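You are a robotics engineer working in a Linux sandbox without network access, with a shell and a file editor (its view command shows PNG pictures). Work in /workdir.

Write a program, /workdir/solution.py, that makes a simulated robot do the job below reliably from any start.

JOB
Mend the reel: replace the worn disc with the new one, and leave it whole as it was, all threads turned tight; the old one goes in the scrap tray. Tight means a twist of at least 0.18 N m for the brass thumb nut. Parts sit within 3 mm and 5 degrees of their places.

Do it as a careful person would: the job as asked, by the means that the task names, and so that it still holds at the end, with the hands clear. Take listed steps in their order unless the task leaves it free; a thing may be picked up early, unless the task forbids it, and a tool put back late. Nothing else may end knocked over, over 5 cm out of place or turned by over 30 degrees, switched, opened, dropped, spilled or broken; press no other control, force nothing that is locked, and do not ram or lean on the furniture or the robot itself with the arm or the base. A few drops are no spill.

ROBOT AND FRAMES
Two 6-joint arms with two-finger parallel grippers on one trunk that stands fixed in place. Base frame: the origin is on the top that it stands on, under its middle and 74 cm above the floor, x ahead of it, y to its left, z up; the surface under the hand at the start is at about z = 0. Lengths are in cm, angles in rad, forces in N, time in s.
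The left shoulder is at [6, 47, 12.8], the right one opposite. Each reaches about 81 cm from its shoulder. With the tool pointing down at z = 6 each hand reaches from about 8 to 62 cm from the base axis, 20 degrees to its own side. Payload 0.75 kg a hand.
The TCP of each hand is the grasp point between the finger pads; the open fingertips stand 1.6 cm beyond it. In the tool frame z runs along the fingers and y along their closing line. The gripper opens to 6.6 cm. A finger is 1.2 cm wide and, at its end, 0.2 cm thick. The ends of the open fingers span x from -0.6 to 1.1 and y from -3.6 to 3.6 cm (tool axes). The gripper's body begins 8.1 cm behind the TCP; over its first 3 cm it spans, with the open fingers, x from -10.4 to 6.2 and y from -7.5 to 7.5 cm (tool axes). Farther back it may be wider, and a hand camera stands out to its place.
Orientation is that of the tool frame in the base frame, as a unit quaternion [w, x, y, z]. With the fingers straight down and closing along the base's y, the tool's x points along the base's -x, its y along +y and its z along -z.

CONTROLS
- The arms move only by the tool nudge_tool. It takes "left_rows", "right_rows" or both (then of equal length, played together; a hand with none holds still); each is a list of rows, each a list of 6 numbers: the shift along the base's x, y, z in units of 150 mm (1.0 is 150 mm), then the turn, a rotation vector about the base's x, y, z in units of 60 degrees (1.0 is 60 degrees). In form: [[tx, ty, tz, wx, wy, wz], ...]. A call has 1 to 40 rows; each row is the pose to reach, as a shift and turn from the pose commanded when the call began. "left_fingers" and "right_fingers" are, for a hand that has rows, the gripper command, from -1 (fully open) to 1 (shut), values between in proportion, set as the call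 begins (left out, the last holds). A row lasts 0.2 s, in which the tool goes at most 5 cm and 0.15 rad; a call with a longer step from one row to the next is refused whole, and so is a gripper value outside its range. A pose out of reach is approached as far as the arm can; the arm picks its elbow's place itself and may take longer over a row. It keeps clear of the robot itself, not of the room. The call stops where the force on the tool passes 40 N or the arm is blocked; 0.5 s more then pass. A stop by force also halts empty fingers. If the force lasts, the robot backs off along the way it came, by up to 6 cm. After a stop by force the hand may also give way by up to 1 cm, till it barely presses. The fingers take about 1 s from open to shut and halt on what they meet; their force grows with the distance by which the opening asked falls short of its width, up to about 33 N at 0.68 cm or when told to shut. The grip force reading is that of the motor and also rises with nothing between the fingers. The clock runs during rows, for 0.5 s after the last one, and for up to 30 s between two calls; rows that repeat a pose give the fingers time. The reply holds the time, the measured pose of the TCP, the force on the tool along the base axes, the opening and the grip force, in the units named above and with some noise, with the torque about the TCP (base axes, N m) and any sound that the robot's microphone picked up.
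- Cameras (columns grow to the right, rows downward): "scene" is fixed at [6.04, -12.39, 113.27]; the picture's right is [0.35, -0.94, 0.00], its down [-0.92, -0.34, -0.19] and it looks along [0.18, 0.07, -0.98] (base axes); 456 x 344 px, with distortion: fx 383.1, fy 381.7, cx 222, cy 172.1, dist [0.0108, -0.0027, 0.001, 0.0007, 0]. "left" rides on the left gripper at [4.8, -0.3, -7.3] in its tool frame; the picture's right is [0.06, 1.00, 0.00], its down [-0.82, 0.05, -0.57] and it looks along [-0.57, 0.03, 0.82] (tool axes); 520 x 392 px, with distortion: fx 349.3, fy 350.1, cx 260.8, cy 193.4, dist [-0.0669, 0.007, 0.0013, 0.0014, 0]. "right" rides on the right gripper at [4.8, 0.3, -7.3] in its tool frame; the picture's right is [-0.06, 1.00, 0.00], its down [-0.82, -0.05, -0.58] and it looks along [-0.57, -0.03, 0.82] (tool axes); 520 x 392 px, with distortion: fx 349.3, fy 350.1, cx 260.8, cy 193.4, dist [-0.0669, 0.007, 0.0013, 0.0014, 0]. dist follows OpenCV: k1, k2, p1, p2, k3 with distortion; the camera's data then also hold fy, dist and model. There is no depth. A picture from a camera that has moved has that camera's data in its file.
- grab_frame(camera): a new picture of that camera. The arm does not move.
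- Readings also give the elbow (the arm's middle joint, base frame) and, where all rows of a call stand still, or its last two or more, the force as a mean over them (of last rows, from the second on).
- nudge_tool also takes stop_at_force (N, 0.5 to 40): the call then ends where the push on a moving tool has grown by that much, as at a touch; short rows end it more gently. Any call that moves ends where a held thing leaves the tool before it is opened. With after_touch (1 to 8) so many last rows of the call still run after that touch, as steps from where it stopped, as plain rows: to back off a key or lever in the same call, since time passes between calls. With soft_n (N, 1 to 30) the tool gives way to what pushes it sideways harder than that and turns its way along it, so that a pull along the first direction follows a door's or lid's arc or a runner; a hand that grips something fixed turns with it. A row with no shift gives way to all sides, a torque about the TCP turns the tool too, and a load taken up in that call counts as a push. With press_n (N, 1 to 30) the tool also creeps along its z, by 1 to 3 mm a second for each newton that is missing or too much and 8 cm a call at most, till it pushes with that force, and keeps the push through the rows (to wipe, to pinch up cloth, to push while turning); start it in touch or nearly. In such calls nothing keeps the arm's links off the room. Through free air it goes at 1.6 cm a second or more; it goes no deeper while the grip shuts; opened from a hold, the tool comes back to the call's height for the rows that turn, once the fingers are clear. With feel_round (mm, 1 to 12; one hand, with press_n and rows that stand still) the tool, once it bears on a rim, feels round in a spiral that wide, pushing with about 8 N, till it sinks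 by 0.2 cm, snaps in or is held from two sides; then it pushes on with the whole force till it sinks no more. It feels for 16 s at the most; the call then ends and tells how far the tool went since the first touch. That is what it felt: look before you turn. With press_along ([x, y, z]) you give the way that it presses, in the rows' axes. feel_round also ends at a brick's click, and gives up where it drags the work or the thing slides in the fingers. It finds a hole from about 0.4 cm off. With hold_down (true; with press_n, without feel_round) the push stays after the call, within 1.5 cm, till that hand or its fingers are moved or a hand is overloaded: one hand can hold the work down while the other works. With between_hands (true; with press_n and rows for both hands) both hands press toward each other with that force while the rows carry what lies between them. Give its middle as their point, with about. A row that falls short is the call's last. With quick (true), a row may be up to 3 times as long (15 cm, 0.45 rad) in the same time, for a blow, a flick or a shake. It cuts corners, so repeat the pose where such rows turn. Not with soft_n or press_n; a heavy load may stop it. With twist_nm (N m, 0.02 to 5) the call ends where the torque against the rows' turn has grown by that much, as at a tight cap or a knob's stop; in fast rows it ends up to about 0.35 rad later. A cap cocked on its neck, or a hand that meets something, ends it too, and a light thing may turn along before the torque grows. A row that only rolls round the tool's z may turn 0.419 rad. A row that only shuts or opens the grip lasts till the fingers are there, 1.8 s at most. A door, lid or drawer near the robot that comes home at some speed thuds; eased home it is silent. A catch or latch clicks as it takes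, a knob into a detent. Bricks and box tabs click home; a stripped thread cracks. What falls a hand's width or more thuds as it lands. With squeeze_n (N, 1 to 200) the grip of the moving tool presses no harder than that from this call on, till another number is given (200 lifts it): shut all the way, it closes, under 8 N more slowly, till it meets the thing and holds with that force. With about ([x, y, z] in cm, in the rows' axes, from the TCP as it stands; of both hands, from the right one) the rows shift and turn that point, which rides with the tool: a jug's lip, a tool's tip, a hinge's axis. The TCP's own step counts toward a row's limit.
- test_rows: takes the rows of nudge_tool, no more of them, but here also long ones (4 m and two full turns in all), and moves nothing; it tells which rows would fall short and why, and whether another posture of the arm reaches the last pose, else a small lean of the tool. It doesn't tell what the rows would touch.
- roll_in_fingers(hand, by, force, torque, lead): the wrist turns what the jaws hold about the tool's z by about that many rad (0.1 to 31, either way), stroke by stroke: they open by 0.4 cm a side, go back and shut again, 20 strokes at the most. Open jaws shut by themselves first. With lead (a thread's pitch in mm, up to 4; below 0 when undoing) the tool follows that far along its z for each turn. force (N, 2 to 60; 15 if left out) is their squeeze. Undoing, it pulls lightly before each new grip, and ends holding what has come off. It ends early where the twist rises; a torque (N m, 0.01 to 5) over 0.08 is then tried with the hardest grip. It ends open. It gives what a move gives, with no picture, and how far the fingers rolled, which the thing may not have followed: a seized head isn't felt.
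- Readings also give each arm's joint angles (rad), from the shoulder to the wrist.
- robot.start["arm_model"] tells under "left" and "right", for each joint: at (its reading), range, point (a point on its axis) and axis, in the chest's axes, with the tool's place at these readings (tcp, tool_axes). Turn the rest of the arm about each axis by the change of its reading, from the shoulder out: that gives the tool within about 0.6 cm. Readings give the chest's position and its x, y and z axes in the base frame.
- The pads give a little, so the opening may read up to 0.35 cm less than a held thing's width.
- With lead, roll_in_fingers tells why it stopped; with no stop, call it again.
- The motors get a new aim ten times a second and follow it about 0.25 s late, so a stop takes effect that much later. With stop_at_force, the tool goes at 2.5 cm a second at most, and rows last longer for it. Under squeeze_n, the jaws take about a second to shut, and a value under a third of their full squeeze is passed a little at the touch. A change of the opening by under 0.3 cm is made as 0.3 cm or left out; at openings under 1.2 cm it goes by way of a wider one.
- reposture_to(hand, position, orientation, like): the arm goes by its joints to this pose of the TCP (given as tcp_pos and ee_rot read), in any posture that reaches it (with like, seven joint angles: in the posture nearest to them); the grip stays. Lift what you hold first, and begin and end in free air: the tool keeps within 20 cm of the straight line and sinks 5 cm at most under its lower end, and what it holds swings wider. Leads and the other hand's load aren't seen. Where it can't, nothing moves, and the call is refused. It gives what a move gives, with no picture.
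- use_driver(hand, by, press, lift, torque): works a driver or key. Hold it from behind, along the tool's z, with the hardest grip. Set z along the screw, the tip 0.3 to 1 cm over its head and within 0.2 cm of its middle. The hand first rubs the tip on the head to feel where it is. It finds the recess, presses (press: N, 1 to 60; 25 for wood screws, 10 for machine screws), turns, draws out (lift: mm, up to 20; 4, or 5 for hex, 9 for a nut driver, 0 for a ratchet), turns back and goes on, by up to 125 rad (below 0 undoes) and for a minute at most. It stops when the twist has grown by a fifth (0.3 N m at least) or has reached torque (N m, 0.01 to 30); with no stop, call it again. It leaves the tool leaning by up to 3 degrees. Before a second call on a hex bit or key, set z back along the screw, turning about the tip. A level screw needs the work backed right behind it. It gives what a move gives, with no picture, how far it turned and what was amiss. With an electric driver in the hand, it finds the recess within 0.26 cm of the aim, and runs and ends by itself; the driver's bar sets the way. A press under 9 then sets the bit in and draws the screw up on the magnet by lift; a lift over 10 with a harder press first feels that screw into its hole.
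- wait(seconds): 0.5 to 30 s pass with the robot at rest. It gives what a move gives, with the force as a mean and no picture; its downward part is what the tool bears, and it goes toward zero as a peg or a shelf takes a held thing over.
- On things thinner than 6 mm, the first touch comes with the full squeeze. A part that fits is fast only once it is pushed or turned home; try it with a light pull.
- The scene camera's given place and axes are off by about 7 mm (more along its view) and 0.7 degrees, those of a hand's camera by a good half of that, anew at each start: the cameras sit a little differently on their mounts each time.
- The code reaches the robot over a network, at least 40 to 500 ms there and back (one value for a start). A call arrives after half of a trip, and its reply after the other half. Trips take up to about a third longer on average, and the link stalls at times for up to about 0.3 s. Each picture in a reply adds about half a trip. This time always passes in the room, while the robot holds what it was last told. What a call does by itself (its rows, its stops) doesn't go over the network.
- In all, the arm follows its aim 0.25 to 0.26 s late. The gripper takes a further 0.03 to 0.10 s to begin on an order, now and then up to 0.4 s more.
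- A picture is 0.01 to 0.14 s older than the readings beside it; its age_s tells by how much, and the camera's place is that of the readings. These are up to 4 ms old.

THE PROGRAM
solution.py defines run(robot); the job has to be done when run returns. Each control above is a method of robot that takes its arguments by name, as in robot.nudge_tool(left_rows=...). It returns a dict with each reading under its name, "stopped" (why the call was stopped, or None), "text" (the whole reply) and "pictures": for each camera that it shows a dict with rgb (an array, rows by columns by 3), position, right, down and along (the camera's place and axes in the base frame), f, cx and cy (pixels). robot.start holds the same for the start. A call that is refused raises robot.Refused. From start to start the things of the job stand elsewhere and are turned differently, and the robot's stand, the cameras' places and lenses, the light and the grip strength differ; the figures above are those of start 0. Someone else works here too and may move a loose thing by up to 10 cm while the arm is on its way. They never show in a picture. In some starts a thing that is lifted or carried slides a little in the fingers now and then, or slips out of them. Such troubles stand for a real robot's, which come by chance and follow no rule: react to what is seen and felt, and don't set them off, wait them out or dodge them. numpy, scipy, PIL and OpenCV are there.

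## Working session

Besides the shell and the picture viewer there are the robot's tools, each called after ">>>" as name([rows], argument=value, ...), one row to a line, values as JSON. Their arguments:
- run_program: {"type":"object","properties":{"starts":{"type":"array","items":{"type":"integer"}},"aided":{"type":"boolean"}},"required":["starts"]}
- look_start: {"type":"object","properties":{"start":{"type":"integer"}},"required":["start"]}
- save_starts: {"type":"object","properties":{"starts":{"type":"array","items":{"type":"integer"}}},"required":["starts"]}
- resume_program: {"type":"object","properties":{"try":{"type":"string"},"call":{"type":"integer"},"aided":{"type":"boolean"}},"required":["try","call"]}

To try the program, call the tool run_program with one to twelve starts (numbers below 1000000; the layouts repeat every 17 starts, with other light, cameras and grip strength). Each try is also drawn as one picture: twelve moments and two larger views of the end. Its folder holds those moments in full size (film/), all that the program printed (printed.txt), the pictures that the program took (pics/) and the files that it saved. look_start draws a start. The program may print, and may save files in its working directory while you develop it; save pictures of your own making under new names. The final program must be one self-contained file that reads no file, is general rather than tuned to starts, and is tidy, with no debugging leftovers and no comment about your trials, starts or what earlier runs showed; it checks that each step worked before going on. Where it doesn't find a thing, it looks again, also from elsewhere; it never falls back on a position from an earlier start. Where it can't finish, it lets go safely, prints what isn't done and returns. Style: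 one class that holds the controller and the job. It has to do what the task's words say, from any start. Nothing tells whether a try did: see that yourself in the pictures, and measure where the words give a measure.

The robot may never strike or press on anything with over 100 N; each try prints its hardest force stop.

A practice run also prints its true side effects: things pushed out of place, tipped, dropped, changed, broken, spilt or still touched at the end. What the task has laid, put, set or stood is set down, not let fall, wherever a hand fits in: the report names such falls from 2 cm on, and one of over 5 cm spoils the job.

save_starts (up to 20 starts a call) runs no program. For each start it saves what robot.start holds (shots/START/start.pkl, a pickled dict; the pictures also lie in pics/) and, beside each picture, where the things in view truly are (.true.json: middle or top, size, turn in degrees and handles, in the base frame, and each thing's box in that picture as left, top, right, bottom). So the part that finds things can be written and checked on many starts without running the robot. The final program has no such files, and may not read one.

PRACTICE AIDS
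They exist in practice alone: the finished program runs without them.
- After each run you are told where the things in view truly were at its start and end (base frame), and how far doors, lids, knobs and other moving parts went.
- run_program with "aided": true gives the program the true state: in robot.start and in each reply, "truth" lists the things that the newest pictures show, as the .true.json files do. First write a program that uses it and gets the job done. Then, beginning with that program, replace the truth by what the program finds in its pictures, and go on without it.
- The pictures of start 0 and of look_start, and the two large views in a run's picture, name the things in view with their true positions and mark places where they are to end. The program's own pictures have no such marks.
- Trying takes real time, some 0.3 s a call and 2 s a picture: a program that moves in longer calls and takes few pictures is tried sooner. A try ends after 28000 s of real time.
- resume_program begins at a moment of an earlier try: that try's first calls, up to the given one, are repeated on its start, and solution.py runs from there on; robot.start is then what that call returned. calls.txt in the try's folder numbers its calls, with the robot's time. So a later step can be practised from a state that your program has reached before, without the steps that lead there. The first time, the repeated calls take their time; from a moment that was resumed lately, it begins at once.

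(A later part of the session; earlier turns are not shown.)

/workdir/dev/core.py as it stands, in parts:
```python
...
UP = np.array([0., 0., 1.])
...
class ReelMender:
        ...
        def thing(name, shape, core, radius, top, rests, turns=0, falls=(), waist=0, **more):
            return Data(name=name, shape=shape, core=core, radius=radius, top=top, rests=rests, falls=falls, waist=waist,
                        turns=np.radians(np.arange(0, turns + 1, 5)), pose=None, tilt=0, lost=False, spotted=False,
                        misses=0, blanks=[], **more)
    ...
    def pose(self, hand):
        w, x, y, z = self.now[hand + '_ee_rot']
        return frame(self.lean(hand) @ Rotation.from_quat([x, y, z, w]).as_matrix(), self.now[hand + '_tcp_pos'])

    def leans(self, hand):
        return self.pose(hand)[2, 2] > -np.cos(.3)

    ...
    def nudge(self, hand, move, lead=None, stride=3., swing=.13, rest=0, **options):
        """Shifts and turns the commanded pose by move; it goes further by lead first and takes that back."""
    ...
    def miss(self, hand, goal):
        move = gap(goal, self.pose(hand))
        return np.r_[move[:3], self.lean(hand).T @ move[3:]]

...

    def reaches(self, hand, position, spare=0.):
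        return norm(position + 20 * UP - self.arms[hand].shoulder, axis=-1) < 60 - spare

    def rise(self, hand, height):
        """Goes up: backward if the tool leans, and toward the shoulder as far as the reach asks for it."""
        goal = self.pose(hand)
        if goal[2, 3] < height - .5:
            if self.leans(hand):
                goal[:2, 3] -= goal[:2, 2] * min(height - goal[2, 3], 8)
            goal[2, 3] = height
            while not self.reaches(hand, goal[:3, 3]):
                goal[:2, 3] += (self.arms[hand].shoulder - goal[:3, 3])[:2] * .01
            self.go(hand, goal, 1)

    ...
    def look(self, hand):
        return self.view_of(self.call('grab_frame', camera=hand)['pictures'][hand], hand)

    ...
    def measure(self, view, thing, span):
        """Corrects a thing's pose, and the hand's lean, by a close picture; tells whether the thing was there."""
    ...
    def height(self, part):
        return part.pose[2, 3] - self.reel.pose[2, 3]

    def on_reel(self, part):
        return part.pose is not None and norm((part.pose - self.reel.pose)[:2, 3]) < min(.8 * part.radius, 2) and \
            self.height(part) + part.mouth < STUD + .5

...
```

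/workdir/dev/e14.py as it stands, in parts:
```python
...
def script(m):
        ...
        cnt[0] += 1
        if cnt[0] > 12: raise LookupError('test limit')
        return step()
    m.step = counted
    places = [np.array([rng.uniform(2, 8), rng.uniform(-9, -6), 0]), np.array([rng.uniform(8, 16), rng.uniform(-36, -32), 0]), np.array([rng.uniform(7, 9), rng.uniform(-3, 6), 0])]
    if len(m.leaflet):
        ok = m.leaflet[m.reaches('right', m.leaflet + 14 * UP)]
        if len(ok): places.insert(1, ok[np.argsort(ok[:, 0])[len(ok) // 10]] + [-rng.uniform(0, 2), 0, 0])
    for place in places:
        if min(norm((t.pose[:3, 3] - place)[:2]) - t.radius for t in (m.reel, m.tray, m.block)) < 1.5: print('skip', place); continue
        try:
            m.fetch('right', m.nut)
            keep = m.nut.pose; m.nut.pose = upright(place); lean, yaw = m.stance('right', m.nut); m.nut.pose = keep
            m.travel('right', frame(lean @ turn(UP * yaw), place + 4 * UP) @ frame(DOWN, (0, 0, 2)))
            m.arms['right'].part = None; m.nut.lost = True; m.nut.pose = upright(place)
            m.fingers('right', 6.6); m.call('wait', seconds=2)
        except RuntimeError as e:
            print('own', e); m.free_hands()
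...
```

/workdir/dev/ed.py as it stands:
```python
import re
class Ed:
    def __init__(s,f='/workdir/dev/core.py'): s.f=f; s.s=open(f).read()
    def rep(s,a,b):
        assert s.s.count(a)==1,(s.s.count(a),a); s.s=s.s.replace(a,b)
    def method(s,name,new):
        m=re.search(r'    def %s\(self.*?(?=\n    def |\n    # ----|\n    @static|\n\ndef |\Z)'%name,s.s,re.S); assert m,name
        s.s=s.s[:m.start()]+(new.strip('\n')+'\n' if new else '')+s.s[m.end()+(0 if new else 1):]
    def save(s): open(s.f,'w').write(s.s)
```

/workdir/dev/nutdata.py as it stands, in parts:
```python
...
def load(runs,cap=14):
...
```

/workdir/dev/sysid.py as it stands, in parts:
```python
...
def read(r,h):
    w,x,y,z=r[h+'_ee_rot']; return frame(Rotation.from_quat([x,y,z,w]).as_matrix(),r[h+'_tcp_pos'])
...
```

>>> run_program(starts=[12,6,15,3,8,13], aided=true)

```text
start 12: the program ran to its end; ended at 707 s after 362 calls; force stops 0; side effects: none; picture: runs/031_start12/film.png
truly, at the start (base frame, cm): new disc middle [28.9, 9.5, 2.7], turned -94.0 degrees; walnut spool middle [28.0, -27.0, 6.1], turned -90.0 degrees; brass thumb nut middle [28.0, -27.0, 8.9], turned -90.0 degrees; scrap top [32.0, 22.2, 0.4], turned -112.0 degrees; spares block middle [28.9, 9.5, 1.6], turned -94.0 degrees; scrap tray middle [32.0, 22.2, 1.4], turned -112.0 degrees; reel leaflet middle [63.4, -32.4, 13.3], turned -93.0 degrees
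truly, at the end (base frame, cm): new disc middle [28.9, 9.5, 2.7], turned -94.0 degrees; walnut spool middle [28.0, -27.0, 6.1], turned -90.0 degrees; brass thumb nut middle [24.7, -9.9, 0.9], turned -69.0 degrees; scrap top [32.0, 22.2, 0.4], turned -112.0 degrees; spares block middle [28.9, 9.5, 1.6], turned -94.0 degrees; scrap tray middle [32.0, 22.2, 1.4], turned -112.0 degrees; reel leaflet middle [63.4, -32.4, 13.3], turned -93.0 degrees
drop [ 3.83 -7.42  0.  ] TRUE [3.8, -7.3, 0.9] yaw -133.0 tilt 0 t 273.6
  recovered TRUE [24.8, -9.9, 0.9] yaw -69.0 tilt 0 [ 25.01 -10.33   0.04] t 361.1 steps 3
drop [ 13.66 -34.57   0.  ] TRUE [13.1, -34.5, 0.9] yaw -24.0 tilt 0 t 424.2
  recovered TRUE [24.8, -9.8, 0.9] yaw -82.0 tilt 0 [ 25.01 -10.23   0.04] t 513.9 steps 3
drop [ 7.08 -0.51  0.  ] TRUE [6.5, 0.0, 0.9] yaw -74.0 tilt 0 t 567.6
  recovered TRUE [24.7, -9.9, 0.9] yaw -69.0 tilt 0 [ 24.95 -10.3    0.09] t 706.6 steps 3

start 6: the program ran to its end; ended at 566 s after 343 calls; force stops 0; side effects: none; picture: runs/031_start6/film.png
truly, at the start (base frame, cm): new disc middle [36.2, -4.7, 2.7], turned -91.0 degrees; walnut spool middle [28.0, -27.0, 6.1], turned -90.0 degrees; brass thumb nut middle [28.0, -27.0, 8.9], turned -90.0 degrees; scrap top [21.7, 21.6, 0.4], turned -117.0 degrees; reel leaflet middle [51.6, -40.6, 13.3], turned -87.0 degrees; scrap tray middle [21.7, 21.6, 1.4], turned -117.0 degrees; spares block middle [36.2, -4.7, 1.6], turned -91.0 degrees
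truly, at the end (base frame, cm): new disc middle [36.2, -4.7, 2.7], turned -91.0 degrees; walnut spool middle [28.0, -27.0, 6.1], turned -90.0 degrees; brass thumb nut middle [18.0, -12.1, 0.9], turned 80.0 degrees; scrap top [21.7, 21.6, 0.4], turned -117.0 degrees; spares block middle [36.2, -4.7, 1.6], turned -91.0 degrees; scrap tray middle [21.7, 21.6, 1.4], turned -117.0 degrees; reel leaflet middle [51.6, -40.6, 13.3], turned -87.0 degrees
drop [ 3.35 -6.49  0.  ] TRUE [2.3, -7.0, 0.9] yaw -169.0 tilt 0 t 236.9
  recovered TRUE [18.1, -11.6, 0.9] yaw 82.0 tilt 0 [ 18.03 -11.72   0.09] t 320.2 steps 3
drop [ 12.99 -32.77   0.  ] TRUE [13.2, -33.1, 0.9] yaw 144.0 tilt 0 t 366.8
  recovered TRUE [18.0, -12.2, 0.9] yaw 79.0 tilt 0 [ 17.84 -12.28   0.03] t 438.9 steps 3
drop [ 7.86 -0.29  0.  ] TRUE [7.7, -0.5, 0.9] yaw 76.0 tilt 0 t 480.6
  recovered TRUE [18.0, -12.1, 0.9] yaw 80.0 tilt 0 [ 17.8  -12.23   0.14] t 565.7 steps 3

start 15: the program ran to its end; ended at 758 s after 453 calls; force stops 0; side effects: none; picture: runs/031_start15/film.png
truly, at the start (base frame, cm): new disc middle [28.2, -0.8, 2.7], turned -94.0 degrees; walnut spool middle [23.0, -32.0, 6.1], turned -90.0 degrees; brass thumb nut middle [23.0, -32.0, 8.9], turned -90.0 degrees; scrap top [21.5, -12.8, 0.4], turned 161.0 degrees; reel leaflet middle [55.0, -34.9, 13.3], turned -70.0 degrees; scrap tray middle [21.5, -12.8, 1.4], turned 161.0 degrees
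truly, at the end (base frame, cm): 
drop [ 4.36 -8.14  0.  ] TRUE [4.4, -8.1, 0.9] yaw -123.0 tilt 0 t 246.3
Setback: the nut was not where it had been
Setback: the nut slipped out of the fingers
Setback: the fingers do not get down round the nut
Setback: the fingers do not get down round the nut
Setback: the fingers do not get down round the nut
Setback: the fingers do not get down round the nut
Giving up: test limit
Not done: the worn disc is not in the scrap tray; the nut is not tight; the new disc is not in its place; the nut is not in its place

start 3: the program ran to its end; ended at 1065 s after 640 calls; force stops 0; side effects: none; picture: runs/031_start3/film.png
truly, at the start (base frame, cm): new disc middle [19.2, 4.4, 2.7], turned -98.0 degrees; walnut spool middle [13.0, -22.0, 6.1], turned -90.0 degrees; brass thumb nut middle [13.0, -22.0, 8.9], turned -90.0 degrees; scrap top [2.7, 24.8, 0.4], turned -93.0 degrees; reel leaflet middle [36.6, -34.7, 13.3], turned -100.0 degrees; spool of line middle [56.5, 45.0, 3.0], turned 0.0 degrees; reel grease can middle [58.5, 55.0, 2.5], turned -14.0 degrees; spool of line middle [58.5, -67.0, 3.0], turned 14.0 degrees
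truly, at the end (base frame, cm): new disc middle [19.2, 4.4, 2.7], turned -98.0 degrees; walnut spool middle [12.9, -22.0, 6.1], turned -93.0 degrees; brass thumb nut middle [23.9, -6.9, 0.9], turned -7.0 degrees; scrap top [2.7, 24.8, 0.4], turned -93.0 degrees; spares block middle [19.2, 4.4, 1.6], turned -98.0 degrees; reel leaflet middle [37.2, -35.2, 13.3], turned -99.0 degrees; scrap tray middle [2.7, 24.8, 1.4], turned -93.0 degrees
drop [ 6.02 -6.87  0.  ] TRUE [6.3, -7.1, 0.9] yaw -147.0 tilt 0 t 246.5
Setback: the fingers do not get down round the nut
  recovered TRUE [24.0, -7.0, 0.9] yaw 132.0 tilt 0 [23.98 -7.08  0.43] t 450.0 steps 5
drop [ 29.01 -31.     0.  ] TRUE [16.2, -31.5, 1.5] yaw 3.0 tilt 90 t 507.3
Setback: the fingers do not get down round the nut
Setback: the fingers do not get down round the nut
  recovered TRUE [23.6, -6.9, 0.9] yaw -129.0 tilt 0 [23.58 -6.99  0.48] t 677.6 steps 5
drop [ 10.93 -34.69   0.  ] TRUE [10.7, -35.2, 0.9] yaw -51.0 tilt 0 t 729.7
Setback: the fingers do not get down round the nut
  recovered TRUE [23.9, -6.7, 0.9] yaw 18.0 tilt 0 [23.88 -6.89  0.49] t 842.7 steps 4
drop [ 8.92 -0.49  0.  ] TRUE [7.9, -0.8, 0.9] yaw -25.0 tilt 0 t 901.0
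Setback: the fingers do not get down round the nut
Setback: the fingers do not get down round the nut
  recovered TRUE [23.9, -6.9, 0.9] yaw -7.0 tilt 0 [23.92 -7.08  0.43] t 1064.2 steps 5

start 8: the program crashed; ended at 488 s after 300 calls; force stops 0; side effects: none; picture: runs/031_start8/film.png
truly, at the start (base frame, cm): new disc middle [27.2, -1.1, 2.7], turned -104.0 degrees; walnut spool middle [28.0, -37.0, 6.1], turned -90.0 degrees; brass thumb nut middle [28.0, -37.0, 8.9], turned -90.0 degrees; scrap top [28.7, -18.6, 0.4], turned 8.0 degrees; reel leaflet middle [50.7, -57.3, 13.3], turned -88.0 degrees; scrap tray middle [28.7, -18.6, 1.4], turned 8.0 degrees
truly, at the end (base frame, cm): new disc middle [27.2, -1.1, 2.7], turned -104.0 degrees; walnut spool middle [28.0, -37.0, 6.1], turned -90.0 degrees; brass thumb nut middle [8.5, 4.9, 0.9], turned 54.0 degrees; scrap top [28.7, -18.6, 0.4], turned 8.0 degrees; spares block middle [27.2, -1.1, 1.6], turned -104.0 degrees; scrap tray middle [28.7, -18.6, 1.4], turned 8.0 degrees
drop [ 5.36 -6.5   0.  ] TRUE [4.9, -6.8, 0.9] yaw -98.0 tilt 0 t 230.8
  recovered TRUE [24.0, -8.6, 0.9] yaw -46.0 tilt 0 [23.59 -8.28  0.36] t 310.1 steps 3
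drop [ 12.32 -35.55   0.  ] TRUE [12.6, -36.2, 0.9] yaw 56.0 tilt 0 t 368.1
  recovered TRUE [24.2, -8.5, 0.9] yaw -6.0 tilt 0 [23.8  -8.21  0.33] t 436.4 steps 3
Traceback (most recent call last):
  File "solution.py", line 1233, in run
    try: script(m)
         ~~~~~~^^^
  File "solution.py", line 1265, in script
    m.rise('right', 14); m.look('right')
    ~~~~~~^^^^^^^^^^^^^
  File "solution.py", line 235, in rise
    self.go(hand, goal, 1)
    ~~~~~~~^^^^^^^^^^^^^^^
  File "solution.py", line 1176, in go
    n = s.n(); super().go(hand, goal, *a, **kw)
               ~~~~~~~~~~^^^^^^^^^^^^^^^^^^^^^^
  File "solution.py", line 221, in go
    raise RuntimeError(f'the {hand} hand did not get to {goal[:3, 3].round()}')
RuntimeError: the right hand did not get to [13.  8. 14.]

start 13: the program ran to its end; ended at 313 s after 168 calls; force stops 0; side effects: none; picture: runs/031_start13/film.png
truly, at the start (base frame, cm): new disc middle [15.3, -5.2, 2.7], turned -125.0 degrees; walnut spool middle [28.0, -27.0, 6.1], turned -90.0 degrees; brass thumb nut middle [28.0, -27.0, 8.9], turned -90.0 degrees; scrap top [30.3, -8.6, 0.4], turned -48.0 degrees; reel leaflet middle [62.0, -37.1, 13.3], turned -110.0 degrees
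truly, at the end (base frame, cm): new disc middle [15.3, -5.2, 2.7], turned -125.0 degrees; walnut spool middle [28.0, -27.0, 6.1], turned -90.0 degrees; brass thumb nut middle [2.9, -7.8, 0.9], turned 7.0 degrees; scrap top [30.3, -8.6, 0.4], turned -48.0 degrees; scrap tray middle [30.3, -8.6, 1.4], turned -48.0 degrees; spares block middle [15.3, -5.2, 1.6], turned -125.0 degrees
drop [ 2.98 -7.47  0.  ] TRUE [2.9, -7.8, 0.9] yaw 7.0 tilt 0 t 246.9
Setback: the right hand did not get to [ 3. -9.  5.]
Setback: the right hand did not get to [  5. -14.  13.]
Setback: the right hand did not get to [  5. -14.  13.]
Setback: the right hand did not get to [  5. -14.  13.]
Setback: the right hand did not get to [  5. -14.  13.]
Setback: the right hand did not get to [  5. -14.  13.]
Setback: the right hand did not get to [  5. -14.  13.]
Not done: the worn disc is not in the scrap tray; the nut is not tight; the new disc is not in its place; the nut is not in its place
```

```bash
cd /workdir; f(){ sed 's/  */ /g; s/\[ /[/g; s/ \]/]/g; s/TRUE//; s/right hand out of reach, approached as far as the arm can//' $1/log.txt; }; f runs/031_start13 | sed -n '/DROP/,$p' | grep -v " fit " | cut -c1-200 | head -30; echo ======; f runs/031_start8 | grep -v " fit \|^ *File\|~~\|^ ~" | tail -24 | head -16| cut -c1-200
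```

```text
!!! DROP  [2.9, -7.8, 0.9] yaw 7.0 tilt 0
#121 > find nut t 246.9
#123 go r [17. -9. 32.] n 2 miss [-0.26 -0.15 0.27 0.18 0.01 0.36]
#124 spot nut 0.95 [2.98 -7.26 1.62]
#124 > sight right nut t 254.1
#126 go r [-0.02 -7.26 13.42] n 1 miss [0.23 0.5 -0.81 -0.62 1.16 -1.27]
#127 ! nudge_tool [": row 1 (row 1: the arm would meet the robot's body; short by 1.2 cm and 0.035 rad)"]
#128 ! nudge_tool [": row 1 (row 1: the arm would meet the robot's body; short by 1.1 cm and 0.035 rad)"]
#129 ! nudge_tool [": row 1 (row 1: the arm would meet the robot's body; short by 1.1 cm and 0.035 rad)"]
#130 ! nudge_tool [": row 1 (row 1: the arm would meet the robot's body; short by 1.1 cm and 0.035 rad)"]
#130 go r [-0.02 -7.26 13.42] n 4 miss [0.18 0.53 -0.72 -0.62 1.17 -1.04]
#131 meas nut True [2.36 -7.32 0.16] yaw -0 tilt 0  [2.9, -7.8, 0.9] yaw 7.0 tilt 0
#132 ! nudge_tool [": row 1 (row 1: the arm would meet the robot's body; short by 0.5 cm and 0.14 rad)"]
#133 ! nudge_tool [": row 1 (row 1: the arm would meet the robot's body; short by 0.6 cm and 0.14 rad)"]
#134 ! nudge_tool [": row 1 (row 1: the arm would meet the robot's body; short by 0.6 cm and 0.14 rad)"]
#135 ! nudge_tool [": row 1 (row 1: the arm would meet the robot's body; short by 0.6 cm and 0.14 rad)"]
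#135 ! SETBACK in sight the right hand did not get to [3. -9. 5.]
#135 > free_hands t 269.9
#135 > clear_away nut t 269.9
#135 > pick right nut t 269.9
#135 > sight right nut t 269.9
#137 ! nudge_tool [": row 1 (row 1: the arm would meet the robot's body; short by 0.6 cm and 0.14 rad)"]
#138 ! nudge_tool [": row 1 (row 1: the arm would meet the robot's body; short by 0.6 cm and 0.14 rad)"]
#139 ! nudge_tool [": row 1 (row 1: the arm would meet the robot's body; short by 0.6 cm and 0.14 rad)"]
#140 ! nudge_tool [": row 1 (row 1: the arm would meet the robot's body; short by 0.6 cm and 0.14 rad)"]
#140 ! SETBACK in sight the right hand did not get to [5. -14. 13.]
#140 > free_hands t 275.6
#140 > clear_away nut t 275.6
#140 > pick right nut t 275.6
#140 > sight right nut t 275.6
======
#271 go r [23.75 -8.24 5.94] n 2 miss [0.11 -0.02 -0.09 -0.32 -0.25 -0.01]
#272 meas nut True [23.78 -8.21 0.3] yaw 0 tilt 0  [24.2, -8.5, 0.9] yaw -6.0 tilt 0
#272 grasp nut [0. 0. 2.] yaw -30 hind 0.00
#274 go r [23.73 -8.13 11.] n 1 miss [-0.1 -0.15 0.69 0.57 -0.35 -0.11]
#275 go r [23.78 -8.21 11.] n 1 miss [-0.06 0.3 -0.13 0.81 0.65 0.35]
#278 go r [23.78 -8.21 4.3] n 3 miss [-0.02 0.08 0.07 -0.01 -0.22 0.11]
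#282 slide r [23.78 -8.21 2.6] left 0.00 F [0.2, 1.9, 1.1] 
#289 slide r [23.81 -8.24 4.29] left 0.00 F [0.1, 0.5, -4.7]  [24.1, -8.6, 3.0] yaw -6.0 tilt 1
#290 go r [23.78 -8.29 13.] n 1 miss [-0.22 -0.51 -0.3 -0.63 0.29 -0.01]
#291 ! nudge_tool [': row 11 (row 11: the arm is stretched; short by 0.7 cm and 0.035 rad)']
#291 go r [9.25 5.73 13.] n 1 miss [-0.52 0.24 -0.31 -0.25 0.26 2.54]
#294 go r [9.25 5.73 5.76] n 3 miss [-0.02 -0.01 0.23 0.12 -0.06 0.27]
#297 ! nudge_tool [': row 2 (row 2: the arm is stretched; short by 2.1 cm and 0.0 rad)']
#298 ! nudge_tool [': row 1 (row 1: the arm is stretched; short by 2.1 cm and 0.0 rad)']
#299 ! nudge_tool [': row 1 (row 1: the arm is stretched; short by 2.2 cm and 0.017 rad)']
#300 ! nudge_tool [': row 1 (row 1: the arm is stretched; short by 2.3 cm and 0.017 rad)']
```

```bash
cd /workdir; f(){ sed 's/  */ /g; s/\[ /[/g; s/ \]/]/g; s/TRUE//; s/right hand out of reach, approached as far as the arm can//' $1/log.txt; }; f runs/031_start15 | sed -n '/slipped/,$p' | grep -v " fit \| go \|> " | cut -c1-200 | head -30; echo ======; f runs/031_start3 | grep -v " fit " | grep -B4 "do not get down" | cut -c1-200 | head -40
```

```text
#166 ! SETBACK in park the nut slipped out of the fingers
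#170 spot nut 0.65 [16.26 -17.65 0.46]
#175 meas nut True [16.4 -17.89 0.4] yaw -24 tilt 180  [16.6, -17.6, 0.9] yaw 46.0 tilt 180
#177 meas nut True [16.5 -17.88 0.26] yaw -42 tilt 179  [16.6, -17.6, 0.9] yaw 46.0 tilt 180
#181 meas nut True [16.35 -17.88 0.59] yaw -24 tilt 179  [16.6, -17.6, 0.9] yaw 46.0 tilt 180
#184 meas nut True [16.47 -17.9 0.29] yaw 1 tilt 179  [16.6, -17.6, 0.9] yaw 46.0 tilt 180
#184 grasp nut [0. 0. 2.] yaw 30 hind 0.00
#193 slide r [16.47 -17.9 2.59] left 1.91 F [-0.2, -0.8, 5.6] 
 ~ 0,1,225/2 1,3,194/4 0,6,191/16 1,4,192/6
#193 ! SETBACK in pick the fingers do not get down round the nut
#200 meas nut True [16.43 -17.86 0.32] yaw -2 tilt 179  [16.6, -17.6, 0.9] yaw 46.0 tilt 180
#202 meas nut True [16.52 -17.92 0.18] yaw -7 tilt 179  [16.6, -17.6, 0.9] yaw 46.0 tilt 180
#202 grasp nut [0. 0. 2.] yaw 45 hind 0.00
#216 slide r [16.52 -17.92 2.48] left 0.39 F [-0.3, 2.3, 1.6] 
 ~ -5,4,233/2 -3,7,192/2 -7,2,156/2 -6,5,113/3 -5,8,69/2 -6,0,42/6 -6,5,39/15 -8,4,34/2
#216 ! SETBACK in pick the fingers do not get down round the nut
#222 meas nut True [16.45 -17.92 0.21] yaw -6 tilt 179  [16.6, -17.6, 0.9] yaw 46.0 tilt 180
#224 meas nut True [16.49 -17.82 0.31] yaw 35 tilt 180  [16.6, -17.6, 0.9] yaw 46.0 tilt 180
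#224 grasp nut [0. 0. 2.] yaw -60 hind 0.00
#233 slide r [16.49 -17.82 2.61] left 1.88 F [-0.9, 1.1, 5.0] 
 ~ -3,0,224/3 -2,-3,193/6 3,8,188/14 3,9,189/5
#233 ! SETBACK in pick the fingers do not get down round the nut
#239 meas nut True [16.37 -17.87 0.44] yaw 52 tilt 179  [16.6, -17.6, 0.9] yaw 46.0 tilt 180
#241 meas nut True [16.49 -17.85 0.22] yaw 38 tilt 179  [16.6, -17.6, 0.9] yaw 46.0 tilt 180
#241 grasp nut [0. 0. 2.] yaw 30 hind 0.00
#252 slide r [16.49 -17.85 2.52] left 0.99 F [-0.8, 0.4, 0.0] 
 ~ -17,-11,235/2 -9,2,187/2 1,2,152/3 5,6,111/1 3,4,99/13 -1,-4,101/0
#252 ! SETBACK in pick the fingers do not get down round the nut
#258 meas nut True [16.43 -17.86 0.33] yaw 60 tilt 179  [16.6, -17.6, 0.9] yaw 46.0 tilt 180
#260 meas nut True [16.51 -17.87 0.29] yaw 37 tilt 180  [16.6, -17.6, 0.9] yaw 46.0 tilt 180
======
#141 grasp nut [0.3 -0.34 2.08] yaw -49 hind 0.00
#144 go r [6.54 -7.43 5.74] n 2 miss [-0.07 -0.04 -0.01 0.26 -0.13 0.15]
#153 slide r [6.54 -7.43 3.04] left 0.38 F [0.7, 4.1, 1.8] 
 ~ 12,23,242/1 8,9,212/2 2,-1,175/3 -11,-2,126/2 -14,6,94/3 -13,10,51/3 -4,12,39/8 -6,22,38/17 -6,-2,28/2
#153 ! SETBACK in pick the fingers do not get down round the nut
--
#314 go r [16.56 -30.36 11.] n 1 miss [-0.25 -0.26 -0.07 -0.62 -0.35 0.48]
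#316 go r [16.56 -30.36 6.47] n 2 miss [0.07 0.05 0.11 -0.14 0.1 -0.18]
#323 slide r [16.56 -30.36 3.77] left 0.76 F [1.0, -1.4, 6.5] 
 ~ -3,-4,221/2 2,9,179/1 5,9,146/2 2,10,118/6 0,-2,86/10 1,-5,76/22 -1,-7,75/6
#323 ! SETBACK in pick the fingers do not get down round the nut
--
#334 go r [16.6 -30.11 11.] n 1 miss [-0.18 -0.35 -0.12 -0.49 -0.46 0.46]
#337 go r [16.6 -30.11 6.15] n 3 miss [-0.03 -0.09 -0.05 -0.09 0.06 -0.21]
#343 slide r [16.6 -30.11 3.45] left 0.97 F [2.5, -1.0, 5.7] 
 ~ 2,6,228/2 -3,4,189/2 1,15,146/3 -3,-2,128/8 11,-17,97/15 11,-18,96/6
#343 ! SETBACK in pick the fingers do not get down round the nut
--
#438 grasp nut [0.16 0.42 2.08] yaw 55 hind 0.00
#440 go r [10.81 -34.72 5.32] n 1 miss [-0.01 -0.04 -0.13 0.01 0.13 0.03]
#448 slide r [10.81 -34.72 2.62] left 0.41 F [3.0, 0.5, 3.7] 
 ~ 0,-3,253/3 -2,-5,216/3 5,1,170/3 5,-4,127/2 7,7,95/2 8,8,64/5 12,28,41/15 11,25,44/4
#448 ! SETBACK in pick the fingers do not get down round the nut
--
#555 go r [8.38 -0.82 11.] n 1 miss [-0.05 0.06 0.03 -0. -1.5 -0.01]
#557 go r [8.38 -0.82 5.17] n 2 miss [0.04 0.02 0.14 0.06 0.07 -0.06]
#566 slide r [8.38 -0.82 2.47] left 0.37 F [-1.0, -1.7, 2.6] 
 ~ -6,2,219/2 -8,-6,170/2 -6,-4,136/2 0,5,97/1 0,12,66/2 3,1,36/7 3,1,36/10 5,0,37/16 6,-1,37/3
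#566 ! SETBACK in pick the fingers do not get down round the nut
--
#582 go r [8.38 -0.82 5.15] n 2 miss [0.01 0.04 0.13 0.21 -0.15 -0.18]
#587 ! nudge_tool [": row 1 (row 1: the arm would meet the robot's body; short by 0.4 cm and 0.0 rad)"]
#587 slide r [8.38 -0.82 2.45] left 1.03 F [0.6, 0.8, 1.9] 
 ~ -1,-2,220/2 -2,-7,170/1 3,2,135/2 3,6,103/2 2,5,101/2
#587 ! SETBACK in pick the fingers do not get down round the nut
```

```bash
cd /workdir/dev && cat > t.py <<'E'
from ed import Ed
e=Ed()
e.rep("""        cramped = near and thing.falls and self.height(thing) < 1.4
""","""        stocked = thing is self.new and norm((thing.pose - self.block.pose)[:2, 3]) < 2.5
        cramped = near and thing.falls and not (stocked or self.on_reel(thing))
""")
e.rep("""                return
            stopped = self.nudge(hand, move, self.lead""","""                return
            if "robot's body" in self.now['text'] and norm(move[:3]) > 3:
                outward = self.pose(hand)[:2, 3]
                self.nudge(hand, np.r_[2.5 * outward / norm(outward), 0, 0, 0, 0])
                move = self.miss(hand, goal)
            stopped = self.nudge(hand, move, self.lead""")
e.rep('''        """A straight move that is corrected until the readings agree with goal, or something bears the tool."""
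''','''        """A straight move that is corrected until the readings agree with goal, or something bears the tool.

        An arm that has come to a halt at the mast first steps back from it.
        """
''')
e.rep("""                raise RuntimeError(f'the {thing.name} was not where it had been')
""","""                raise RuntimeError(f'the {thing.name} was not where it had been')
            if thing.falls and span > 2 and norm((thing.pose - self.tray.pose)[:2, 3]) < thing.radius + 9:
                self.measure(view, self.tray, 2)
""")
e.rep('''        """Measures a thing from two heights."""''','''        """Measures a thing from two heights, and with it the tray if that stands in the fingers' way."""''')
e.save()
E
python t.py; cd ..; python - <<'E'
import pickle
st=pickle.load(open('shots/0/start.pkl','rb')); print('text' in st, list(st)[:5])
s=open('dev/e14.py').read()
s=s.replace("        m.rise('right', 14); m.look('right')\n","        try: m.rise('right', 14)\n        except RuntimeError: pass\n        m.look('right')\n")
s=s.replace("    for place in places:\n","    a = rng.uniform(0, 6.28); places[1:] = [m.tray.pose[:3, 3] * [1, 1, 0] + 7.8 * np.array([np.cos(a), np.sin(a), 0])] * bool(m.reaches('right', m.tray.pose[:3, 3] + 15 * UP, 7)) + places[1:][-1:]\n    for place in places:\n").replace("for t in (m.reel, m.tray, m.block)) < 1.5","for t in (m.reel, m.block)) < 1.")
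open('dev/e14.py','w').write(s)
E
cat dev/core.py dev/hooks.py dev/e14.py > solution.py && python -c "import ast;ast.parse(open('solution.py').read())"
```

```text
True ['stopped', 'text', 't', 'left_tcp_pos', 'left_ee_rot']
```

>>> run_program(starts=[13,15,8,7,5], aided=true)

```text
start 13: the program ran to its end; ended at 428 s after 222 calls; force stops 0; side effects: none; picture: runs/032_start13/film.png
truly, at the start (base frame, cm): new disc middle [15.3, -5.2, 2.7], turned -125.0 degrees; walnut spool middle [28.0, -27.0, 6.1], turned -90.0 degrees; brass thumb nut middle [28.0, -27.0, 8.9], turned -90.0 degrees; scrap top [30.3, -8.6, 0.4], turned -48.0 degrees; reel leaflet middle [62.0, -37.1, 13.3], turned -110.0 degrees
truly, at the end (base frame, cm): new disc middle [15.3, -5.2, 2.7], turned -125.0 degrees; walnut spool middle [28.0, -27.0, 6.1], turned -90.0 degrees; brass thumb nut middle [30.8, 0.7, 0.9], turned -48.0 degrees; scrap top [30.3, -8.6, 0.4], turned -48.0 degrees; scrap tray middle [30.3, -8.6, 1.4], turned -48.0 degrees; spares block middle [15.3, -5.2, 1.6], turned -125.0 degrees
drop [ 2.98 -7.47  0.  ] TRUE [3.2, -7.9, 0.9] yaw 65.0 tilt 0 t 250.5
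  recovered TRUE [12.8, -14.4, 0.9] yaw -48.0 tilt 0 [ 12.39 -14.01   0.12] t 345.1 steps 3
drop [30.34  1.09  0.  ] TRUE [30.8, 0.7, 0.9] yaw -48.0 tilt 0 t 401.8
  recovered TRUE [30.8, 0.7, 0.9] yaw -48.0 tilt 0 [30.5   1.05  0.17] t 427.4 steps 2
skip [ 8.64 -1.35  0.  ]

start 15: the program ran to its end; ended at 608 s after 334 calls; force stops 0; side effects: none; picture: runs/032_start15/film.png
truly, at the start (base frame, cm): new disc middle [28.2, -0.8, 2.7], turned -94.0 degrees; walnut spool middle [23.0, -32.0, 6.1], turned -90.0 degrees; brass thumb nut middle [23.0, -32.0, 8.9], turned -90.0 degrees; scrap top [21.5, -12.8, 0.4], turned 161.0 degrees; reel leaflet middle [55.0, -34.9, 13.3], turned -70.0 degrees; scrap tray middle [21.5, -12.8, 1.4], turned 161.0 degrees
truly, at the end (base frame, cm): new disc middle [28.2, -0.8, 2.7], turned -94.0 degrees; walnut spool middle [23.1, -32.0, 6.1], turned -79.0 degrees; brass thumb nut middle [18.3, -21.2, 0.9], turned -76.0 degrees; scrap tray middle [21.5, -12.8, 1.4], turned 161.0 degrees; spares block middle [28.2, -0.8, 1.6], turned -94.0 degrees; reel leaflet middle [55.0, -34.9, 13.3], turned -70.0 degrees
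own the nut slipped out of the fingers
drop [ 4.36 -8.14  0.  ] TRUE [3.5, -7.1, 0.9] yaw -119.0 tilt 0 t 238.2
  recovered TRUE [17.7, -21.2, 0.9] yaw -56.0 tilt 0 [ 17.62 -21.4    0.21] t 318.5 steps 3
drop [ 21.02 -20.66   0.  ] TRUE [21.2, -20.7, 0.9] yaw -56.0 tilt 0 t 360.7
  recovered TRUE [21.2, -20.7, 0.9] yaw -56.0 tilt 0 [ 21.02 -20.89   0.3 ] t 375.3 steps 2
drop [ 8.73 -2.15  0.  ] TRUE [7.5, -1.6, 1.3] yaw -98.0 tilt 50 t 431.7
  recovered TRUE [18.3, -21.2, 0.9] yaw -76.0 tilt 0 [ 18.15 -21.37   0.33] t 607.7 steps 4

start 8: the program ran to its end; ended at 578 s after 369 calls; force stops 0; side effects: none; picture: runs/032_start8/film.png
truly, at the start (base frame, cm): new disc middle [27.2, -1.1, 2.7], turned -104.0 degrees; walnut spool middle [28.0, -37.0, 6.1], turned -90.0 degrees; brass thumb nut middle [28.0, -37.0, 8.9], turned -90.0 degrees; scrap top [28.7, -18.6, 0.4], turned 8.0 degrees; reel leaflet middle [50.7, -57.3, 13.3], turned -88.0 degrees; scrap tray middle [28.7, -18.6, 1.4], turned 8.0 degrees
truly, at the end (base frame, cm): new disc middle [27.2, -1.1, 2.7], turned -104.0 degrees; walnut spool middle [28.0, -37.0, 6.1], turned -90.0 degrees; brass thumb nut middle [24.5, 15.1, 0.9], turned 38.0 degrees; scrap top [28.7, -18.6, 0.4], turned 8.0 degrees; spares block middle [27.2, -1.1, 1.6], turned -104.0 degrees; scrap tray middle [28.7, -18.6, 1.4], turned 8.0 degrees
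drop [ 5.36 -6.5   0.  ] TRUE [5.2, -6.7, 0.9] yaw -108.0 tilt 0 t 229.5
  recovered TRUE [24.1, -8.6, 0.9] yaw -58.0 tilt 0 [23.74 -8.31  0.26] t 308.6 steps 3
drop [29.62 -9.31  0.  ] TRUE [29.9, -9.8, 0.9] yaw -57.0 tilt 0 t 350.4
  recovered TRUE [29.9, -9.8, 0.9] yaw -57.0 tilt 0 [29.62 -9.5   0.29] t 365.7 steps 2
drop [8.44 5.23 0.  ] TRUE [7.7, 4.0, 1.3] yaw -35.0 tilt 50 t 414.8
Setback: the right hand did not get to [13.  8. 15.]
Setback: the right hand did not get to [13.  8. 15.]
Setback: the right hand did not get to [13.  7. 15.]
Setback: the right hand did not get to [13.  7. 15.]
Setback: the right hand did not get to [13.  7. 15.]
Setback: the right hand did not get to [13.  6. 15.]
Setback: the right hand did not get to [13.  6. 15.]
Setback: the fingers missed the nut
  recovered TRUE [24.5, 15.1, 0.9] yaw 38.0 tilt 0 [24.08 15.26  0.  ] t 577.4 steps 12

start 7: the program ran to its end; ended at 789 s after 469 calls; force stops 0; side effects: none; picture: runs/032_start7/film.png
truly, at the start (base frame, cm): new disc middle [12.0, -10.9, 2.7], turned -123.0 degrees; walnut spool middle [23.0, -32.0, 6.1], turned -90.0 degrees; brass thumb nut middle [23.0, -32.0, 8.9], turned -90.0 degrees; scrap top [28.1, -15.2, 0.4], turned -115.0 degrees; reel leaflet middle [51.6, -39.2, 13.3], turned -78.0 degrees; scrap tray middle [28.1, -15.2, 1.4], turned -115.0 degrees; spares block middle [12.0, -10.9, 1.6], turned -123.0 degrees
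truly, at the end (base frame, cm): new disc middle [12.2, -10.2, 3.3], turned -131.0 degrees; walnut spool middle [23.0, -32.0, 6.1], turned -90.0 degrees; brass thumb nut middle [5.4, -1.6, 1.5], turned 74.0 degrees; scrap top [28.1, -15.2, 0.4], turned -115.0 degrees; scrap tray middle [28.1, -15.2, 1.4], turned -115.0 degrees; spares block middle [12.0, -10.9, 1.6], turned -123.0 degrees; reel leaflet middle [51.6, -39.2, 13.3], turned -78.0 degrees
drop [ 3.77 -8.63  0.  ] TRUE [4.0, -8.9, 0.9] yaw -144.0 tilt 0 t 226.5
Setback: the nut slipped out of the fingers
Setback: the nut was not where it had been
  recovered TRUE [25.0, -1.7, 0.9] yaw 62.0 tilt 0 [24.43 -0.77  0.09] t 500.9 steps 7
drop [ 21.59 -11.49   0.  ] TRUE [21.4, -11.9, 0.9] yaw 0.0 tilt 0 t 551.8
  recovered TRUE [21.4, -11.9, 0.9] yaw 0.0 tilt 0 [ 20.92 -11.     0.08] t 563.7 steps 2
drop [ 7.12 -1.63  0.  ] TRUE [5.4, -1.6, 1.5] yaw 74.0 tilt 90 t 613.0
Setback: the fingers do not get down round the nut
Setback: the fingers do not get down round the nut
Setback: the fingers do not get down round the nut
Setback: the fingers do not get down round the nut
Setback: the fingers do not get down round the nut
Setback: the fingers do not get down round the nut
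Not done: the worn disc is not in the scrap tray; the nut is not tight; the new disc is not in its place; the nut is not in its place

start 5: the program ran to its end; ended at 803 s after 487 calls; force stops 0; side effects: none; picture: runs/032_start5/film.png
truly, at the start (base frame, cm): new disc middle [36.0, -5.0, 2.7], turned -76.0 degrees; walnut spool middle [28.0, -37.0, 6.1], turned -90.0 degrees; brass thumb nut middle [28.0, -37.0, 8.9], turned -90.0 degrees; scrap top [32.9, -17.6, 0.4], turned 18.0 degrees; scrap tray middle [32.9, -17.6, 1.4], turned 18.0 degrees; reel leaflet middle [61.0, -38.4, 13.3], turned -104.0 degrees; reel grease can middle [73.5, 40.0, 2.5], turned -14.0 degrees
truly, at the end (base frame, cm): new disc middle [36.0, -5.0, 2.7], turned -76.0 degrees; walnut spool middle [28.0, -37.0, 6.1], turned -90.0 degrees; brass thumb nut middle [10.9, -19.3, 0.9], turned -150.0 degrees; scrap top [32.9, -17.6, 0.4], turned 18.0 degrees; scrap tray middle [32.9, -17.6, 1.4], turned 18.0 degrees; spares block middle [36.0, -5.0, 1.6], turned -76.0 degrees
drop [ 2.37 -7.43  0.  ] TRUE [2.2, -7.4, 0.9] yaw 46.0 tilt 0 t 252.6
Setback: the nut slipped out of the fingers
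  recovered TRUE [8.8, -18.4, 0.9] yaw -55.0 tilt 0 [  8.64 -18.51   0.09] t 460.1 steps 6
drop [ 40.22 -19.06   0.  ] TRUE [43.9, -17.2, 0.9] yaw -60.0 tilt 180 t 508.4
  recovered TRUE [7.8, -18.5, 0.9] yaw -143.0 tilt 0 [  7.57 -18.54   0.01] t 673.7 steps 4
drop [ 8.28 -2.45  0.  ] TRUE [8.2, -2.6, 0.9] yaw -167.0 tilt 0 t 721.4
  recovered TRUE [10.9, -19.3, 0.9] yaw -150.0 tilt 0 [ 10.65 -19.3    0.11] t 802.3 steps 3
```

```bash
cd /workdir/dev && cat > t.py <<'E'
from ed import Ed
e=Ed()
e.rep("""    def reaches(self, hand, position, spare=0.):
        return norm(position + 20 * UP - self.arms[hand].shoulder, axis=-1) < 60 - spare
""","""    def reaches(self, hand, position, spare=0., backward=UP):
        return norm(position + 20 * backward - self.arms[hand].shoulder, axis=-1) < 60 - spare
""")
e.rep("""            if self.leans(hand):
                goal[:2, 3] -= goal[:2, 2] * min(height - goal[2, 3], 8)
            goal[2, 3] = height
            while not self.reaches(hand, goal[:3, 3]):
""","""            backward = -goal[:3, 2] if self.leans(hand) else UP
            goal[:3, 3] = *(goal[:2, 3] + backward[:2] * min(height - goal[2, 3], 8)), height
            while not self.reaches(hand, goal[:3, 3], 0, backward):
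""")
e.save()
E
python t.py; cd ..; cp dev/core.py dev/core_v6.py; cp dev/core.py solution.py; python -c "import ast;ast.parse(open('solution.py').read())"; awk 'length>135' solution.py | wc -l
```

```text
1
```

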